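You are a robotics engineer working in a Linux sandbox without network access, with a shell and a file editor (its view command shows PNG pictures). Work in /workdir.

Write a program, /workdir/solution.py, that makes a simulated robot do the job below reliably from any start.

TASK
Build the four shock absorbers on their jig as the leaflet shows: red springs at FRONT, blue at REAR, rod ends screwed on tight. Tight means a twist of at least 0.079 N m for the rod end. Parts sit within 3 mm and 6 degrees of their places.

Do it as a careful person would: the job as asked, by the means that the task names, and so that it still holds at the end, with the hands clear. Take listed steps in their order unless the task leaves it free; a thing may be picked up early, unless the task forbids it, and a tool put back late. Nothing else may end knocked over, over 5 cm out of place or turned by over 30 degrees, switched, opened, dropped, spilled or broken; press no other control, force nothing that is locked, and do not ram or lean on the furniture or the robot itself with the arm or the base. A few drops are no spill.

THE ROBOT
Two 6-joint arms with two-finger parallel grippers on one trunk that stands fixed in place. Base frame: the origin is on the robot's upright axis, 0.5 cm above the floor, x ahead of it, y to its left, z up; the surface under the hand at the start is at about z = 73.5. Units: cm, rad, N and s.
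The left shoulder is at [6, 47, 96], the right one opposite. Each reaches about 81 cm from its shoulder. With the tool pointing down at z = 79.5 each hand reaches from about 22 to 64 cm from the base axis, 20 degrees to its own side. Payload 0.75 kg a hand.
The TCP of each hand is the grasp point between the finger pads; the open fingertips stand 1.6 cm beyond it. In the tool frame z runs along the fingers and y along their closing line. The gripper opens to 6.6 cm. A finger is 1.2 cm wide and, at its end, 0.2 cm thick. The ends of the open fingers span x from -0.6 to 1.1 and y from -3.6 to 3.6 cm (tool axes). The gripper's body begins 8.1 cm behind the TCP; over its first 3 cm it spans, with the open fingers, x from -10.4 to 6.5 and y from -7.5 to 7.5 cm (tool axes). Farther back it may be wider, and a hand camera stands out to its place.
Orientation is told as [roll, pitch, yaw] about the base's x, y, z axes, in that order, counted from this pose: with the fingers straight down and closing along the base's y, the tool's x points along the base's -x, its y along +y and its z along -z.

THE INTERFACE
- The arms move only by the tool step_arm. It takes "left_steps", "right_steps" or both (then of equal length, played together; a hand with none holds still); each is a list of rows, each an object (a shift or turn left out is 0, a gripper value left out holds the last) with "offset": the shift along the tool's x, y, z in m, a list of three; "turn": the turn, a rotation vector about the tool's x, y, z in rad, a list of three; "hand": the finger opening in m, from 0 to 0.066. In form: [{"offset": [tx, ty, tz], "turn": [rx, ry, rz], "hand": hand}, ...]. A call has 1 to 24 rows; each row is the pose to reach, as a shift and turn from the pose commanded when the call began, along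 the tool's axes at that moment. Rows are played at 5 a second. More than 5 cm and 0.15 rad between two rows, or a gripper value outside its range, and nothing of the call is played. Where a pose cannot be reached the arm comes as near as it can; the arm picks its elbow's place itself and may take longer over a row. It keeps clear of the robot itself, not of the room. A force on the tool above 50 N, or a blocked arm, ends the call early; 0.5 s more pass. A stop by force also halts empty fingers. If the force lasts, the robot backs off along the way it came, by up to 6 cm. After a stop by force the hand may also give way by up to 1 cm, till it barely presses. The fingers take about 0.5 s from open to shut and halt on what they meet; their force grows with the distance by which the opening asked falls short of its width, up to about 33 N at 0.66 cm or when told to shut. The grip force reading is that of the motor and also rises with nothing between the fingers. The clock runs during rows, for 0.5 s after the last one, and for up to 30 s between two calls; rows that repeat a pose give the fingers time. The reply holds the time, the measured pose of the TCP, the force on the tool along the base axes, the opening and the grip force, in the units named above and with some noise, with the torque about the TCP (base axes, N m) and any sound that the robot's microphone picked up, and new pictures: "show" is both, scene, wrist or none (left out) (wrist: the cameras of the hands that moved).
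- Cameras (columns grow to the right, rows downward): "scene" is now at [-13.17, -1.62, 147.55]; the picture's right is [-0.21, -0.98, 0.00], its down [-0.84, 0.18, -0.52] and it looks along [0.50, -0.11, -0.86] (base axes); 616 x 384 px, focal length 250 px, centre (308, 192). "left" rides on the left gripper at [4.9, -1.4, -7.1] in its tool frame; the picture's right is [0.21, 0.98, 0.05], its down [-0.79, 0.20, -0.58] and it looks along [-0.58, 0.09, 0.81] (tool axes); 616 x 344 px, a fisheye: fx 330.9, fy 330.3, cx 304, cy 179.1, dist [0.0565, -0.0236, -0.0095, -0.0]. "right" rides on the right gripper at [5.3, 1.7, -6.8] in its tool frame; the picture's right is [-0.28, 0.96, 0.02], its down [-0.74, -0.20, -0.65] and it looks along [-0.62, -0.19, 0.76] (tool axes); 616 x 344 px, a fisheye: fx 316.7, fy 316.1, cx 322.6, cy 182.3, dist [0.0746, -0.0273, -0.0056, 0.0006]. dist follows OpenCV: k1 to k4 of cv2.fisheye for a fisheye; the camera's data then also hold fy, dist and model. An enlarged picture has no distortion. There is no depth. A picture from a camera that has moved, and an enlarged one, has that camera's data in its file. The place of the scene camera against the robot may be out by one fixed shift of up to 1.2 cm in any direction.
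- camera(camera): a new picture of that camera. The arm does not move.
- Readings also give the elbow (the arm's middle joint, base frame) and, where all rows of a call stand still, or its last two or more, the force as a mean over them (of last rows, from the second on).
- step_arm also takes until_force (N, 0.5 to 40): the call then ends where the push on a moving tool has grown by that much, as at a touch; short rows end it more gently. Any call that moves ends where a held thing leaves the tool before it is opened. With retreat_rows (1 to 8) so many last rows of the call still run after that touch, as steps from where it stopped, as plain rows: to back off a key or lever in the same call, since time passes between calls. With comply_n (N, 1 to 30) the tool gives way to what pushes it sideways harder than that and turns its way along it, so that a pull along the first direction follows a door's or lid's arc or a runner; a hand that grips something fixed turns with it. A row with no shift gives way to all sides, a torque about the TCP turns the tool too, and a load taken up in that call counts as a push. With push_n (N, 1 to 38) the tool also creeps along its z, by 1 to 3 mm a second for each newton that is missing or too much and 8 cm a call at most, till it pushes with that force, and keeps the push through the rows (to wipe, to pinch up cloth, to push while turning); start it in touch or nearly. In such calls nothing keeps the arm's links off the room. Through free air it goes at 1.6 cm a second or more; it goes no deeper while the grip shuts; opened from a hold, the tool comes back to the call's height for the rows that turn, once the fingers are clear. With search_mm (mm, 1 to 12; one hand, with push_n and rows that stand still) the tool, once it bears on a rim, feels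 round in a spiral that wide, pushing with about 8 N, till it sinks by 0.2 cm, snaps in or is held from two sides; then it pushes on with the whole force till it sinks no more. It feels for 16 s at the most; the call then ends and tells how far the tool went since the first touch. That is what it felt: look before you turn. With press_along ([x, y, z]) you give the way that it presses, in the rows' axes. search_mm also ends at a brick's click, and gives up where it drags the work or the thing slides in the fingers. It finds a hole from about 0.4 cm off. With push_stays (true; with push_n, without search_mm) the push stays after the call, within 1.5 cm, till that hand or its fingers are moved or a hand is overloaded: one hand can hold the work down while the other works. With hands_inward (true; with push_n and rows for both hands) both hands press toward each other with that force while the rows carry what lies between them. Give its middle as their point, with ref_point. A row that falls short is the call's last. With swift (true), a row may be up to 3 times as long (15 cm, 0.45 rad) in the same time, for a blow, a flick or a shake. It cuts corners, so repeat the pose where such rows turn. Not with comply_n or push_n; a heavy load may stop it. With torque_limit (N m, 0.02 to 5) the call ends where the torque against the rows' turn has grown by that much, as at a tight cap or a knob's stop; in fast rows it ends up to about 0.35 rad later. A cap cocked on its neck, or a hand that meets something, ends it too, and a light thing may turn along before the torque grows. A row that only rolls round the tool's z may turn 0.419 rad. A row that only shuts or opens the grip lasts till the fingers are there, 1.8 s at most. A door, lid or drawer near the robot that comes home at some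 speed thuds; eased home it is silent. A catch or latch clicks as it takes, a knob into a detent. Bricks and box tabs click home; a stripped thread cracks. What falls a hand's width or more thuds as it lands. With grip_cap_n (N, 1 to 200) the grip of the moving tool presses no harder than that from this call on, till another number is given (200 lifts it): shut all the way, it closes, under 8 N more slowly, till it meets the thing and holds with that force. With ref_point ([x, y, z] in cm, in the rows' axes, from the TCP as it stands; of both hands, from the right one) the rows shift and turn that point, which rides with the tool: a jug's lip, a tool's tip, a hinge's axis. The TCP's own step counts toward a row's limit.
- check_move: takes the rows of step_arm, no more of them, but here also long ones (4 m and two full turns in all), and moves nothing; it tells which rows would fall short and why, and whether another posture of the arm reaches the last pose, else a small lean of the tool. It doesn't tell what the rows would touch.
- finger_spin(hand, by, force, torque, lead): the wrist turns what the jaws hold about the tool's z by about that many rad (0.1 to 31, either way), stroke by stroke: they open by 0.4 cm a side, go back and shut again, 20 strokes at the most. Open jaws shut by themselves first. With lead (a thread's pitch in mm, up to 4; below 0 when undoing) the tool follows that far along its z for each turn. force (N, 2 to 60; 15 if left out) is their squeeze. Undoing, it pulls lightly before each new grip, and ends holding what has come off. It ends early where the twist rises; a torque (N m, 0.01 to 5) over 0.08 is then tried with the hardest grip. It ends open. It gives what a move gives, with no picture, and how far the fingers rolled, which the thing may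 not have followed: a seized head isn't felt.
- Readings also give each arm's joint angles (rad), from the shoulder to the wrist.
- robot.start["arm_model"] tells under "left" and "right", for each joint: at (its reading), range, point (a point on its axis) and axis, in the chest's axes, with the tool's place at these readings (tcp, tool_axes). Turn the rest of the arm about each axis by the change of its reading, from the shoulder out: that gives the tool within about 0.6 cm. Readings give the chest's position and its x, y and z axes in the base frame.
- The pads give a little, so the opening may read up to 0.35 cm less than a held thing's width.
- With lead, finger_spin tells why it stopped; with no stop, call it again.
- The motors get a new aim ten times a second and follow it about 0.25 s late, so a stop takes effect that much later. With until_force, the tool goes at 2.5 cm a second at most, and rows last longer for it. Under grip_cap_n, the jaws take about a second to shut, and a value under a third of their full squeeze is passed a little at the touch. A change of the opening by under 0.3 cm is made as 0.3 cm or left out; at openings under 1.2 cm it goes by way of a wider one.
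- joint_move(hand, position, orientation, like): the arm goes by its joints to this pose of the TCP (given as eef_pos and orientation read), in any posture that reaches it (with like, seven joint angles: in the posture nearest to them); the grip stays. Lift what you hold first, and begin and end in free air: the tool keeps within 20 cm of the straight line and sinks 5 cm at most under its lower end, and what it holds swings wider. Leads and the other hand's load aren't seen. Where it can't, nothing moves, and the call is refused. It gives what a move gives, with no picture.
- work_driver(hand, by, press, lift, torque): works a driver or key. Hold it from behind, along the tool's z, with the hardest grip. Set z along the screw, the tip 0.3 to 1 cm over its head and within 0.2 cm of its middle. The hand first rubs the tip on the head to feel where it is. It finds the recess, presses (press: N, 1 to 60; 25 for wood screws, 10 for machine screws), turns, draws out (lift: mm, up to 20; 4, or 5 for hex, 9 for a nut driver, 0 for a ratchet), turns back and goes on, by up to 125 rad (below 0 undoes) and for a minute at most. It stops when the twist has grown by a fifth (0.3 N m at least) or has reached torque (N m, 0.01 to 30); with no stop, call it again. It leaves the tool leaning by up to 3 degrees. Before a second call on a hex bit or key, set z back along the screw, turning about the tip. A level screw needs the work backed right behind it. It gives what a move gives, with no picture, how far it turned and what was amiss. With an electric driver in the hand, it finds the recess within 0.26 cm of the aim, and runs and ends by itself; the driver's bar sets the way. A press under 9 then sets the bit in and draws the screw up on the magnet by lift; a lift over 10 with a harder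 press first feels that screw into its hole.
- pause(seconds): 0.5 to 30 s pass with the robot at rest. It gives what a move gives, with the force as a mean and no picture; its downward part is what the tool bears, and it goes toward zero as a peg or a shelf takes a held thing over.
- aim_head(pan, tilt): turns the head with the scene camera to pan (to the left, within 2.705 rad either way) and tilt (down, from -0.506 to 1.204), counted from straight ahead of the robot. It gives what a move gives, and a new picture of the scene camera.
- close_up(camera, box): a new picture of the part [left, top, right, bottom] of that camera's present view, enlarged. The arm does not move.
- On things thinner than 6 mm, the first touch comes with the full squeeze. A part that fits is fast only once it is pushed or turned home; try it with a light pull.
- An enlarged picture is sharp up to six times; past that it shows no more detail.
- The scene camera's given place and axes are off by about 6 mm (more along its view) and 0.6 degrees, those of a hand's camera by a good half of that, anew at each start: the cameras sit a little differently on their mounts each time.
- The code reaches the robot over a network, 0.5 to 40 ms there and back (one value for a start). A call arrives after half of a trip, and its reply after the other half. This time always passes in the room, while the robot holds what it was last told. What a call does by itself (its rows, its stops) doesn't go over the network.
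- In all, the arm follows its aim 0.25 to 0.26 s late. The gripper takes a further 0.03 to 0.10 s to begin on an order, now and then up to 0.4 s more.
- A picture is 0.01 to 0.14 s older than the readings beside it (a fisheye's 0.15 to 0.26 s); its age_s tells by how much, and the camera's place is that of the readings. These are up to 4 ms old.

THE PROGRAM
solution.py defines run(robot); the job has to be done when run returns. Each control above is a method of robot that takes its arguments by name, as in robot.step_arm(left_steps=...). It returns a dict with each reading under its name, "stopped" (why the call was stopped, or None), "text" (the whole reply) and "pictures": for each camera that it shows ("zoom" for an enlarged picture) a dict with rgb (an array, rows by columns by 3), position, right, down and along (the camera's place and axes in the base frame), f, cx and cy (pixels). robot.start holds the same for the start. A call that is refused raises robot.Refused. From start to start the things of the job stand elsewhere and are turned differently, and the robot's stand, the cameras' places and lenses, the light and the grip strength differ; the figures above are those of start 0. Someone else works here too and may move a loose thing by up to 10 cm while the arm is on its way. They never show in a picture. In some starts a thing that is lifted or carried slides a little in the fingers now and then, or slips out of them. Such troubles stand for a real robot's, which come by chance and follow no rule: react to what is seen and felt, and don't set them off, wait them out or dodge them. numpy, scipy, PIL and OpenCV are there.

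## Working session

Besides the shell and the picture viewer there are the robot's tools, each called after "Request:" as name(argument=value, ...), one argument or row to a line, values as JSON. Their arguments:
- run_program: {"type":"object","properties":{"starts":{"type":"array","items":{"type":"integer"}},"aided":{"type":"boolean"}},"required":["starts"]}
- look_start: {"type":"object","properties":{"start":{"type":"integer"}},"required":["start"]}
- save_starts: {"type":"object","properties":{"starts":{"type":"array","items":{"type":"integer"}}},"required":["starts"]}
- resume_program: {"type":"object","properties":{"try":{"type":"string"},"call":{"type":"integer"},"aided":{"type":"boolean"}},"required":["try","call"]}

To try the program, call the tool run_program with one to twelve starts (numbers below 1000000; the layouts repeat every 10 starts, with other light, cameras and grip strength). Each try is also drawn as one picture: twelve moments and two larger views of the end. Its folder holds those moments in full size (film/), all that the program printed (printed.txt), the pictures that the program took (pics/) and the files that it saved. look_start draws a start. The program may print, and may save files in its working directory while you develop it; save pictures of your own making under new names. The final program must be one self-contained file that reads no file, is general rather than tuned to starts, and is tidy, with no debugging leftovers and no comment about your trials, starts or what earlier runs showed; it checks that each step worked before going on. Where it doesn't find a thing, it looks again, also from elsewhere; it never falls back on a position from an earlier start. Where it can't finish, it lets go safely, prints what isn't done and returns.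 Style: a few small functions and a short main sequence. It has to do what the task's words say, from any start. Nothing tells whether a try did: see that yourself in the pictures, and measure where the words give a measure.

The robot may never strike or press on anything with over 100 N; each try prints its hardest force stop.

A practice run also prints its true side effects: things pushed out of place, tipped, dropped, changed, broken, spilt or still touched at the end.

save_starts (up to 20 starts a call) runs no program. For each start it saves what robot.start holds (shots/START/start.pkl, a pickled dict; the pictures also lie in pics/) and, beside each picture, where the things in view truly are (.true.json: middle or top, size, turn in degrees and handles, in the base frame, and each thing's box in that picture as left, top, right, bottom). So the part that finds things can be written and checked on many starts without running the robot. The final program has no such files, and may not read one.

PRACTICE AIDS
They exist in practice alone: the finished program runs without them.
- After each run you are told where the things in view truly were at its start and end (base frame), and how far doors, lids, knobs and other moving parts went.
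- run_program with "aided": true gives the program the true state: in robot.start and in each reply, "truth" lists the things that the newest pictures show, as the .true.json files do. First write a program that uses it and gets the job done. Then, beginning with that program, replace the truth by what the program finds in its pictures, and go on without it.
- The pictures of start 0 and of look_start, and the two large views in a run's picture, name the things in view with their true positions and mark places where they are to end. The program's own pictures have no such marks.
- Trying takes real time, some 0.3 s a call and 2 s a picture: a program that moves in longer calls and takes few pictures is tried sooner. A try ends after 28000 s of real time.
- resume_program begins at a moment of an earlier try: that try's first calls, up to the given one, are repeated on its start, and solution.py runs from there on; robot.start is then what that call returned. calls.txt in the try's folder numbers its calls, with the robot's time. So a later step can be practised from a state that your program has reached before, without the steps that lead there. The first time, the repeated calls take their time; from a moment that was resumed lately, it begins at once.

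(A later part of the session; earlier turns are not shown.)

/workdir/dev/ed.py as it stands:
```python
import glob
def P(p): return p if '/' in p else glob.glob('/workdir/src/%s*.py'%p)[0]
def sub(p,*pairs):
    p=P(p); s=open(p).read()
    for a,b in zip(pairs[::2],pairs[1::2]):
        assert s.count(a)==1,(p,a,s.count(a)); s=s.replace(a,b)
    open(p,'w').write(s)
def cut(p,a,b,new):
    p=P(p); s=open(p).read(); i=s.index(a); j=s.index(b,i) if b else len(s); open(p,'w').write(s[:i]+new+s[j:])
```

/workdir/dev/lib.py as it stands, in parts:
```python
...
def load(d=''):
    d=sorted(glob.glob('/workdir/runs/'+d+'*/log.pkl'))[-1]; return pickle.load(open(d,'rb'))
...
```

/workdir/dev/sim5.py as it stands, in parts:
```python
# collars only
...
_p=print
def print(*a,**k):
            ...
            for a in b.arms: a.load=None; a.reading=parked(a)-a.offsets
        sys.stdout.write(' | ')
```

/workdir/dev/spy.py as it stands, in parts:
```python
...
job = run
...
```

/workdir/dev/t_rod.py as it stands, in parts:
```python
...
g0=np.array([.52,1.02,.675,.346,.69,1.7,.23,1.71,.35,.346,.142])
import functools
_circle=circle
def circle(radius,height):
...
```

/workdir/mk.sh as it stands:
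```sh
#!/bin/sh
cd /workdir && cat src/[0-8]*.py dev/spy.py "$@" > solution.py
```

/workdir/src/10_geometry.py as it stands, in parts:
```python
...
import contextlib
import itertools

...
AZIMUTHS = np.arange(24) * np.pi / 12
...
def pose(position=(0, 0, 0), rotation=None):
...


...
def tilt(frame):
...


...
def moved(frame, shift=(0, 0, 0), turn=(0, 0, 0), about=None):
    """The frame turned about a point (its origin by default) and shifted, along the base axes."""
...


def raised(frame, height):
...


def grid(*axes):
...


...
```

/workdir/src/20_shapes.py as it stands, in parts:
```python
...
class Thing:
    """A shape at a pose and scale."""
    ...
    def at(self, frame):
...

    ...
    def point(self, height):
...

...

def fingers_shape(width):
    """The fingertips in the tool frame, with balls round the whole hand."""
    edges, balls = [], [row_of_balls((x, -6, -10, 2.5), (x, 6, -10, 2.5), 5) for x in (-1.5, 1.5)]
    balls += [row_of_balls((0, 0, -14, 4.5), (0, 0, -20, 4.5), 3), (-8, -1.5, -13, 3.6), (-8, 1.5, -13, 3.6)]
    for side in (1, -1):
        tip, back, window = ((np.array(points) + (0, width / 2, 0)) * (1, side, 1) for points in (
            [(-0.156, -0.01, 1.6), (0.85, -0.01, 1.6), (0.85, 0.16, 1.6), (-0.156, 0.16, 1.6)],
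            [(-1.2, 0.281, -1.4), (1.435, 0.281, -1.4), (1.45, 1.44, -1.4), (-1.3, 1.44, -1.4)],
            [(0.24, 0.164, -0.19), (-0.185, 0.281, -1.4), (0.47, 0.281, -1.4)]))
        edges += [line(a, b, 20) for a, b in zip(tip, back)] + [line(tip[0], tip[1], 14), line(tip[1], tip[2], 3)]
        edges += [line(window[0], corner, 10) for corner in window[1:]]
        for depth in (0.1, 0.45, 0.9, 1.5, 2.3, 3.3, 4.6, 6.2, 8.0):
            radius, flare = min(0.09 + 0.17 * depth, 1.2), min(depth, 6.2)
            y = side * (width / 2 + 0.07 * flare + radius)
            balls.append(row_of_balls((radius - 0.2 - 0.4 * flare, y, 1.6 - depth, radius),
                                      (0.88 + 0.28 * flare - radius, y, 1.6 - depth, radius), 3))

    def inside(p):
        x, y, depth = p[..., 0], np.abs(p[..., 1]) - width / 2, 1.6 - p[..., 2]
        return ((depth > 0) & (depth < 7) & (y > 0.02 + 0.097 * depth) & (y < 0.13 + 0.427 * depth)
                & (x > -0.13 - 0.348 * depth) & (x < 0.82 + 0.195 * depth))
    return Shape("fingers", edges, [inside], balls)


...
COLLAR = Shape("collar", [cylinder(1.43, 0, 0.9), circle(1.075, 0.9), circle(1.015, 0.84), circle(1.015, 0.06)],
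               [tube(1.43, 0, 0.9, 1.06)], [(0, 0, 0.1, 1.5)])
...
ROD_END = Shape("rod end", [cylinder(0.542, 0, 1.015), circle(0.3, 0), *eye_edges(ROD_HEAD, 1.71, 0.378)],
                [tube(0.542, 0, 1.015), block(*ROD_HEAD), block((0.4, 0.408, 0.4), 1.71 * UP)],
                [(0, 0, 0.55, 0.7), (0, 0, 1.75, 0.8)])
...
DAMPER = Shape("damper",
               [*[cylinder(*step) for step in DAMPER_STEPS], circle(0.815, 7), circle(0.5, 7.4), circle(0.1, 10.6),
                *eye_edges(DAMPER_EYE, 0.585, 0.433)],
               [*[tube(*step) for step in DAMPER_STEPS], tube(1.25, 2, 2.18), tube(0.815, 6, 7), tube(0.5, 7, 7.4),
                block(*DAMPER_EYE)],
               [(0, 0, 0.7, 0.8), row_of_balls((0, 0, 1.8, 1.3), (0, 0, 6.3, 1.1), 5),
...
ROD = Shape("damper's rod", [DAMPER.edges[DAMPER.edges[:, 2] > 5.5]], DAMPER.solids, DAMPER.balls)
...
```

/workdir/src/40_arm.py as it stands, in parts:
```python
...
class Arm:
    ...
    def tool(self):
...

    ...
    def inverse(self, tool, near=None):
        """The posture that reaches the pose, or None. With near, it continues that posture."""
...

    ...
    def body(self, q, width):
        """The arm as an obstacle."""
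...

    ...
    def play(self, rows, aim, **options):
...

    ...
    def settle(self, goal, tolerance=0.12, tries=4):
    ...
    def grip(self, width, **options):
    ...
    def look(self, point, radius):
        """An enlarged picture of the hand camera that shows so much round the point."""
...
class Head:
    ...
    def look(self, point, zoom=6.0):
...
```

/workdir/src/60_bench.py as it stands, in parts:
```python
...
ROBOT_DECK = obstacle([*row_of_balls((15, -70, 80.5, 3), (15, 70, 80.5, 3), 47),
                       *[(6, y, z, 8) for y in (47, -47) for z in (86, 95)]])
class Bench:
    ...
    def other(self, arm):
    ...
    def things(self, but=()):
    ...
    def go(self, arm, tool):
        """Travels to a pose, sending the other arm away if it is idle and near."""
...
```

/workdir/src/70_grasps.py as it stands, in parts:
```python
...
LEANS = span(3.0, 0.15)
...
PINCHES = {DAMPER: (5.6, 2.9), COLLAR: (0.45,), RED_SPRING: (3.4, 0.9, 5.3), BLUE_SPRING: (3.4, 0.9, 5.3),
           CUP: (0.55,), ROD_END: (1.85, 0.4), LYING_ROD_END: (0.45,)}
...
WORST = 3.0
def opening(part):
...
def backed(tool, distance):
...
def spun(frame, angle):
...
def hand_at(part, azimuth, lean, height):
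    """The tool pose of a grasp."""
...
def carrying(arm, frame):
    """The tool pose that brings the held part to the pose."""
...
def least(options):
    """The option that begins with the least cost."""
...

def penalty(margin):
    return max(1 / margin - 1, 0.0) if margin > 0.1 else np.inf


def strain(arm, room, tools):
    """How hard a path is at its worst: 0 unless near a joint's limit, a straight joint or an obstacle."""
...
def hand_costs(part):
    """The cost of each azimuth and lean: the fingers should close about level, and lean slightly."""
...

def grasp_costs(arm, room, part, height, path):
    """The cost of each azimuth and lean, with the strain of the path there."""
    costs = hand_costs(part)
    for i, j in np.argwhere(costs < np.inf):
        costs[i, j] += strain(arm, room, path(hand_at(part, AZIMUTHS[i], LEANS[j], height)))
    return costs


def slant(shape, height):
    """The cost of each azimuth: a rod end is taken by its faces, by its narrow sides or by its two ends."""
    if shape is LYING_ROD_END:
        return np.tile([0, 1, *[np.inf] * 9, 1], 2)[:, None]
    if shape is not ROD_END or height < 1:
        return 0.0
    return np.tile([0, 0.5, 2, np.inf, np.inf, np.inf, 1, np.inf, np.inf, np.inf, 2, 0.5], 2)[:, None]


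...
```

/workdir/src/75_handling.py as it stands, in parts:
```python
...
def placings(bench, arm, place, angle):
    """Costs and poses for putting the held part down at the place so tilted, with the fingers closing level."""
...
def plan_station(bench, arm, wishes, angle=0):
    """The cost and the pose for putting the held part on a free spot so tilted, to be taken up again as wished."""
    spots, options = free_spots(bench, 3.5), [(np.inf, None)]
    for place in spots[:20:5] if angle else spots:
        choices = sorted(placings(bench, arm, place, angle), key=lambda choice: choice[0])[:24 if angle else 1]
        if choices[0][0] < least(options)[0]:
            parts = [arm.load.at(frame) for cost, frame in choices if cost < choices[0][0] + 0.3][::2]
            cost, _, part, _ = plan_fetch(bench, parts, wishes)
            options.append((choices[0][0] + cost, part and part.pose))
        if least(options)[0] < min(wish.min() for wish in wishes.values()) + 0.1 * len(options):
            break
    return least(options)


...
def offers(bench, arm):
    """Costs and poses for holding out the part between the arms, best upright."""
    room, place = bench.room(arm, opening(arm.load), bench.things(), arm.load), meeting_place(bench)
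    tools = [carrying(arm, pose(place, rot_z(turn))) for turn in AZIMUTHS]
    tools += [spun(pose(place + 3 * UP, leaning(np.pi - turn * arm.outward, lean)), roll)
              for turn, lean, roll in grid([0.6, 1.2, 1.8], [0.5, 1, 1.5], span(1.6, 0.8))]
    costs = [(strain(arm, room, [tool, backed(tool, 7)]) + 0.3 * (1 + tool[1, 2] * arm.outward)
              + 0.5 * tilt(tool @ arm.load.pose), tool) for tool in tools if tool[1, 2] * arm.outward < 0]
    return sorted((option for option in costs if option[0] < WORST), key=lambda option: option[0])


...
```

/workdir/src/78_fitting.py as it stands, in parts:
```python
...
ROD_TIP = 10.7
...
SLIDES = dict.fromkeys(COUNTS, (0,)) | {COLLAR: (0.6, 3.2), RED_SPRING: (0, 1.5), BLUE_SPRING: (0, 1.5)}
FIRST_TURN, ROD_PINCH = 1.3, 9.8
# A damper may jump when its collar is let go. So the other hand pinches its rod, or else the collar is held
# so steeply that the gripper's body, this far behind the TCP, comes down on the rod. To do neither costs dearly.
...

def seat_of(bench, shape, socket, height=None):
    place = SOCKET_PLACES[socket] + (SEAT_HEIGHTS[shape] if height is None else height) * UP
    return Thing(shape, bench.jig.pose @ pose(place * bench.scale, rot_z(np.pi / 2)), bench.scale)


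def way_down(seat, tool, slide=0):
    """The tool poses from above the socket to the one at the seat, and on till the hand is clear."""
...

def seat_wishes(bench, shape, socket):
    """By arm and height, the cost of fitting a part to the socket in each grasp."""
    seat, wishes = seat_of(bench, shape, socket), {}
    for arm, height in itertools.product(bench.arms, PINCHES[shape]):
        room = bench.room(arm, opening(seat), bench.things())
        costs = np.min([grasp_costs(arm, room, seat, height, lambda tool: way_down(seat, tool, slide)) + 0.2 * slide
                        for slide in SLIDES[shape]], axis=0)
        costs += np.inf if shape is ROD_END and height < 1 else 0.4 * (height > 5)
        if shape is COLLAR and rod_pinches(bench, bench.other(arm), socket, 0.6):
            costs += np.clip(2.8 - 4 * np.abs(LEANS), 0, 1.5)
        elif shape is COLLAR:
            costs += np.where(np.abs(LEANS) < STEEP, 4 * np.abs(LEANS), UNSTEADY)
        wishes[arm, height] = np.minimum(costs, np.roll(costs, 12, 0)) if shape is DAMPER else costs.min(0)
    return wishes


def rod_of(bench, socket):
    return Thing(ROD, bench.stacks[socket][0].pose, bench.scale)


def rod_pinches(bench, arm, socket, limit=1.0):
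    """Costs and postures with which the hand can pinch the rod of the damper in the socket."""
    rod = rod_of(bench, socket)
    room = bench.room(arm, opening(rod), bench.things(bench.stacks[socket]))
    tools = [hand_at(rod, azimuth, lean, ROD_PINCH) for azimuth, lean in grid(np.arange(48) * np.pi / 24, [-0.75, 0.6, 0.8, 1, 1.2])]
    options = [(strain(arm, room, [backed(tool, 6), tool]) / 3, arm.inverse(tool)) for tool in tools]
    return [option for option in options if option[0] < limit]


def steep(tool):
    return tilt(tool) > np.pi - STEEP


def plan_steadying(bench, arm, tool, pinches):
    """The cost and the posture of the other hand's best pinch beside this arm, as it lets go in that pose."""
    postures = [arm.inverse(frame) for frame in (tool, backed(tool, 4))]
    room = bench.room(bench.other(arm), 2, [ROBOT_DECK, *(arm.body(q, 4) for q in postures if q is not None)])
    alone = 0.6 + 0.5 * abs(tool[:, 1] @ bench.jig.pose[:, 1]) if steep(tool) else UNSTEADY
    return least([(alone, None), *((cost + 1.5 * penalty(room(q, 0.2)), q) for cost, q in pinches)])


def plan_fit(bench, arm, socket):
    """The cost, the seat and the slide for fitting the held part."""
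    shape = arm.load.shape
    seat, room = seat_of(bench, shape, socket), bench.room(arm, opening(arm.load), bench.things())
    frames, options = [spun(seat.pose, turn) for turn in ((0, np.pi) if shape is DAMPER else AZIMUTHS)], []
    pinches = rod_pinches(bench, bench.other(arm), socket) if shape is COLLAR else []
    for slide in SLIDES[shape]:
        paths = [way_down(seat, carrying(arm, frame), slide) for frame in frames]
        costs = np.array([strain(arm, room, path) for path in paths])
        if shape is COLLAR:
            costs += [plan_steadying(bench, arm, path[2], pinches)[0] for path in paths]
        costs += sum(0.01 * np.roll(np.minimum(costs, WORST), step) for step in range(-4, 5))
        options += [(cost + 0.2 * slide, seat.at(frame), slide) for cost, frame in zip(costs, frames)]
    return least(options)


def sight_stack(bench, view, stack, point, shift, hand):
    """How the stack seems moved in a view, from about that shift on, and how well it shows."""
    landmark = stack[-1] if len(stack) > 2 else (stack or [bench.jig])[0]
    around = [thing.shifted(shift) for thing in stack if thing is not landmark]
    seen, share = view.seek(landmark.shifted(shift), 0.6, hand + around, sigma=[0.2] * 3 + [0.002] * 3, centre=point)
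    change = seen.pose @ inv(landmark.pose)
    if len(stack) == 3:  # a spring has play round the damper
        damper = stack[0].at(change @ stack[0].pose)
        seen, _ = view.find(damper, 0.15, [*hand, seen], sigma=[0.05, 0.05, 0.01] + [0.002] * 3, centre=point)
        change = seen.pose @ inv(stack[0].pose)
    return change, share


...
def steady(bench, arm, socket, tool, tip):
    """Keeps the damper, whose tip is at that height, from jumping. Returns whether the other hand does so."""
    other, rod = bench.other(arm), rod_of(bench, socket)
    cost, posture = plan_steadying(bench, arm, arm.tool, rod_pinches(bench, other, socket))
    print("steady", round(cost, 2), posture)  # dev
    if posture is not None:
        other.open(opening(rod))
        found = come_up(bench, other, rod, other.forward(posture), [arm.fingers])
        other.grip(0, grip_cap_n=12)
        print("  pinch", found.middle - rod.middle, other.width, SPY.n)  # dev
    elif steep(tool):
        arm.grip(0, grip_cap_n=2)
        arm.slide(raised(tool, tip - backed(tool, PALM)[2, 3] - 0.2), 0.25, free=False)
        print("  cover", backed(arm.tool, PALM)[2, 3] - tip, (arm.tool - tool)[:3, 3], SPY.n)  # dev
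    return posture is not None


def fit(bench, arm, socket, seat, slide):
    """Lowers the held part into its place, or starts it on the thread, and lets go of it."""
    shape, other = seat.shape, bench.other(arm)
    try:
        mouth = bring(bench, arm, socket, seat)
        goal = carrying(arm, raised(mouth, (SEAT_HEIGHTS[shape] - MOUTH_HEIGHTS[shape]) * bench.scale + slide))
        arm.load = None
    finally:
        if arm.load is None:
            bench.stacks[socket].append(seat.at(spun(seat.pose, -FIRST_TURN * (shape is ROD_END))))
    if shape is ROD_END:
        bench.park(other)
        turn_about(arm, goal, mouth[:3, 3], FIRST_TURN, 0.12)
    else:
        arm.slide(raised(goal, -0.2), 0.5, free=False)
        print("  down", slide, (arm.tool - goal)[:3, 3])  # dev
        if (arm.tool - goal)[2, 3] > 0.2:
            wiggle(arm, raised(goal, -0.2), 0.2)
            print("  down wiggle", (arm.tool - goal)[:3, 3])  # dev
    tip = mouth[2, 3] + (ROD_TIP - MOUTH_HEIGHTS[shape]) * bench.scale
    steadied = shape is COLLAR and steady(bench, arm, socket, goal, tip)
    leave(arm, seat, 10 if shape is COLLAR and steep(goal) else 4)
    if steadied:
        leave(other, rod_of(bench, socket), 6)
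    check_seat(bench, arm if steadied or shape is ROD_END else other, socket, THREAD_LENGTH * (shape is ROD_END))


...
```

```bash
cd /workdir/dev; export OMP_NUM_THREADS=1 OPENBLAS_NUM_THREADS=1
python3 - <<'EOF'
from ed import *
cut('78','def seat_wishes(','def sight_stack(','''def rod_of(bench, socket):
    return Thing(ROD, bench.stacks[socket][0].pose, bench.scale)


def rod_pinches(bench, arm, socket):
    """Costs and postures with which the hand can pinch the rod of the damper in the socket, the best first."""
    rod = rod_of(bench, socket)
    room = bench.room(arm, opening(rod), bench.things(bench.stacks[socket]))
    tools = [hand_at(rod, *angles, ROD_PINCH) for angles in grid(np.arange(48) * np.pi / 24, [-0.75, 0.6, 0.8, 1, 1.2])]
    return cheaper_than(1, [(strain(arm, room, [backed(tool, 6), tool]) / 3, arm.inverse(tool)) for tool in tools])


def covers_rod(bench, tool):
    return tilt(tool) > np.pi - 0.25 and backed(tool, PALM)[2, 3] < bench.jig.point(ROD_TIP)[2] + 3.4


def plan_steadying(bench, arm, tool, pinches):
    """The cost of letting go of a collar in that pose, and the posture of the other hand if it is to pinch the rod."""
    best = 1.2 + 0.5 * abs(tool[:, 1] @ bench.jig.pose[:, 1]) + 4 * norm(tool[:2, 2]) if covers_rod(bench, tool) else 8, None
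    postures = [arm.inverse(frame) for frame in (tool, backed(tool, 4))]
    room = bench.room(bench.other(arm), 2, [ROBOT_DECK, *(arm.body(q, 4) for q in postures if q is not None)])
    for cost, posture in pinches:
        if 2 * cost + 0.1 < best[0]:
            best = least([best, (2 * cost + 1.5 * penalty(room(posture, 0.2)), posture)])
    return best


def fit_cost(bench, arm, seat, socket):
    """A function that tells the cost of fitting a part with the tool in a pose at the seat, and the best slide."""
    room = bench.room(arm, opening(seat), bench.things())
    pinches = rod_pinches(bench, bench.other(arm), socket) if seat.shape is COLLAR else []

    def cost_of(tool):
        best = np.inf, 0
        for slide in SLIDES[seat.shape]:
            cost = strain(arm, room, way_down(seat, tool, slide)) + 0.2 * slide
            if seat.shape is COLLAR and cost < best[0]:
                cost += plan_steadying(bench, arm, raised(tool, slide), pinches)[0]
            best = least([best, (cost, slide)])
        return best
    return cost_of


def seat_wishes(bench, shape, socket):
    """By arm and height, the cost of fitting a part to the socket in each grasp."""
    seat, wishes = seat_of(bench, shape, socket), {}
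    for arm, height in itertools.product(bench.arms, PINCHES[shape]):
        cost_of, costs = fit_cost(bench, arm, seat, socket), hand_costs(seat)
        costs += np.inf if shape is ROD_END and height < 1 else 0.4 * (height > 5)
        for i, j in np.argwhere(costs < np.inf):
            costs[i, j] += cost_of(hand_at(seat, AZIMUTHS[i], LEANS[j], height))[0]
        wishes[arm, height] = np.minimum(costs, np.roll(costs, 12, 0)) if shape is DAMPER else costs.min(0)
    return wishes


def plan_fit(bench, arm, socket):
    """The cost, the seat and the slide for fitting the held part, at a turn that has good ones on both sides."""
    seat = seat_of(bench, arm.load.shape, socket)
    cost_of = fit_cost(bench, arm, seat, socket)
    seats = [seat.at(spun(seat.pose, turn)) for turn in ((0, np.pi) if seat.shape is DAMPER else AZIMUTHS)]
    costs, slides = np.transpose([cost_of(carrying(arm, seat.pose)) for seat in seats])
    costs += sum(0.01 * np.roll(np.minimum(costs, WORST), step) for step in range(-4, 5))
    return least(zip(costs, seats, slides))


''')
cut('78','# A damper may jump when','\n\n\ndef seat_of','''# A damper may jump when its collar is let go. So the other hand pinches its rod, or else the fingers point
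# straight down and the gripper's body, which begins this far behind the TCP, covers the rod.
PALM = 8.1''')
sub('78','elif steep(tool):','elif covers_rod(bench, tool):','shape is COLLAR and steep(goal)','shape is COLLAR and covers_rod(bench, goal)')
cut('70','def grasp_costs(','def slant(','')
sub('70','def penalty(','''def cheaper_than(limit, options):
    return sorted((option for option in options if option[0] < limit), key=lambda option: option[0])


def penalty(''')
sub('75','    return sorted((option for option in costs if option[0] < WORST), key=lambda option: option[0])','    return cheaper_than(WORST, costs)',
'''        choices = sorted(placings(bench, arm, place, angle), key=lambda choice: choice[0])[:24 if angle else 1]
        if choices[0][0] < least(options)[0]:''','''        choices = cheaper_than(least(options)[0], placings(bench, arm, place, angle))[:24 if angle else 1]
        if choices:''')
sub('20','def fingers_shape(','@functools.lru_cache\ndef fingers_shape(')
sub('10','import itertools','import functools\nimport itertools')
sub('/workdir/dev/sim5.py',"        sys.stdout.write(' | ')","        sys.stdout.write(' t%d | '%time.process_time())")
EOF
timeout 400 python3 sim5.py 7 1 2 4 8 > s_a.txt 2>&1 & timeout 400 python3 sim5.py 0 3 5 6 9 > s_b.txt 2>&1; wait; cat s_a.txt s_b.txt
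```

```text
L7: f2.15 R0.45/0 p1.86 st1.2N cover-1.7 y0.0 sl0.6 t2 | f2.16 R0.45/0 p1.86 st1.2N cover-1.7 y0.0 sl0.6 t4 | f1.38 R0.45/34 p1.33 st0.18 y0.3 sl3.2 t7 | f2.34 R0.45/0 p1.85 st1.2N cover-1.7 y0.0 sl0.6 t9 | 
L1: f1.13 R0.45/34 p1.12 st0.21 y0.3 sl3.2 t12 | f1.86 R0.45/43 p1.64 st0.33 y0.3 sl3.2 t14 | f5.79 L0.45/40 p0.26 st0.06 y0.1 sl0.6 t18 | finf FAIL no collar can be picked up [('get_ready', 129), ('fetch', 83)]  t20 | 
L2: f0.88 R0.45/34 p0.84 st0.0 y0.0 sl3.2 t25 | f0.86 R0.45/26 p1.01 st0.04 y0.9 sl0.6 t29 | f0.79 R0.45/43 p0.56 st0.03 y1.0 sl0.6 t34 | f2.09 R0.45/0 p1.46 st1.2N cover-2.7 y0.0 sl0.6 t36 | 
L4: f0.85 R0.45/43 p0.64 st0.31 y1.0 sl0.6 t39 | f1.55 R0.45/52 p0.79 st0.48 y1.0 sl0.6 t43 | f0.86 R0.45/43 p0.65 st0.0 y1.0 sl0.6 t47 | f1.41 R0.45/26 p1.56 st1.23 y0.5 sl0.6 t49 | 
L8: f0.91 L0.45/43 p0.67 st0.13 y1.0 sl0.6 t53 | f1.33 R0.45/34 p1.31 st0.45 y0.0 sl3.2 t58 | f0.98 R0.45/43 p0.77 st0.14 y1.0 sl0.6 t62 | f0.94 R0.45/32 p0.55 st0.24 y0.6 sl0.6 t64 | 
L0: f0.74 R0.45/43 p0.51 st0.24 y1.0 sl0.6 t4 | f1.29 R0.45/34 p1.27 st0.41 y0.0 sl3.2 t10 | f1.26 R0.45/34 p1.25 st0.0 y0.3 sl3.2 t14 | f0.26 R0.45/26 p0.3 st0.0 y0.7 sl0.6 t17 | 
L3: f0.78 R0.45/49 p0.29 st0.0 y1.0 sl0.6 t22 | f0.66 L0.45/43 p0.42 st0.09 y1.0 sl0.6 t28 | f0.36 L0.45/34 p0.2 st0.0 y0.0 sl0.6 t33 | f0.29 R0.45/26 p0.35 st0.04 y0.7 sl0.6 t38 | 
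L5: f0.96 R0.45/43 p0.73 st0.28 y1.0 sl0.6 t42 | f1.37 R0.45/34 p1.34 st0.48 y0.0 sl3.2 t46 | f0.71 R0.45/43 p0.49 st0.0 y1.0 sl0.6 t50 | f1.02 R0.45/26 p1.17 st0.84 y0.7 sl0.6 t53 | 
L6: f1.75 R0.45/43 p1.58 st0.03 y0.9 sl0.6 t55 | f1.03 R0.45/52 p0.45 st0.11 y1.0 sl0.6 t58 | f2.72 R0.45/26 pinf put[34.  0.] f0.89 L0.45/43 p0.69 st0.35 y0.0 sl0.6 t59 | f0.59 R0.45/43 p0.35 st0.03 y0.0 sl0.6 t61 | 
L9: f0.54 R0.45/43 p0.31 st0.0 y1.0 sl0.6 t65 | f0.54 L0.45/43 p0.3 st0.04 y1.0 sl0.6 t70 | f0.4 L0.45/37 p0.23 st0.0 y0.1 sl0.6 t73 | f0.36 R0.45/34 p0.24 st0.0 y0.3 sl0.6 t77 | 
```

```bash
cd /workdir; cat > dev/m10.py <<'EOF'
LIMIT=1000; IDLE=200
STEPS = [(DAMPER, 2), (DAMPER, 3), (COLLAR, 3), (COLLAR, 2)]
rng = np.random.default_rng(1)
def state_at(cam, point):
    cam.look(point, 9)
    return [(t['name'][:4], t['centre'], t.get('tilt'), t['yaw']) for t in SPY.truth if norm((t['centre'] - point)[:2]) < 2]
def bring_forward(bench): pass
def steady(bench, arm, socket, tool, tip, _steady=steady):
    if _steady(bench, arm, socket, tool, tip): print('! pinched', socket); return True
    other, damper = bench.other(arm), bench.stacks[socket][0]; seat = bench.stacks[socket][1]
    low = raised(tool, tip - backed(tool, PALM)[2, 3] - 0.2); play = lambda: round(backed(arm.tool, PALM)[2, 3] - tip, 2)
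    print('! cover', socket, play(), arm.reply[arm.side + '_force'], arm.width); p0 = play()
    for k in range(28):
        if k:
            arm.settle(raised(low, p0 + .25), .1, 1); arm.grip(0, grip_cap_n=3); arm.slide(raised(low, p0 + 1.2), 1, free=False)
            arm.slide(moved(low, np.r_[rng.normal(0, .07, 2), 0]), .25, free=False)
        a = play(), arm.width; arm.grip(opening(seat)); near = state_at(other, damper.point(8))
        print(k, a, play(), near, SPY.n)
        if not any(t[0] == 'damp' for t in near): print('! gone', socket, k); break
        if k == 0:
            out = []
            for d in (.8, .4, 0, -.3, -.6, -.9):
                arm.slide(raised(low, d), .25, free=False); out.append((round(d - .2, 1), float(play()), arm.reply[arm.side + '_force'][2]))
            print('!', out); state_at(other, damper.point(10))
    else: print('! fine', socket)
    return False
def main(robot):
    job(robot); print('! done')
EOF
./mk.sh dev/m10.py
```

```text
(no output)
```

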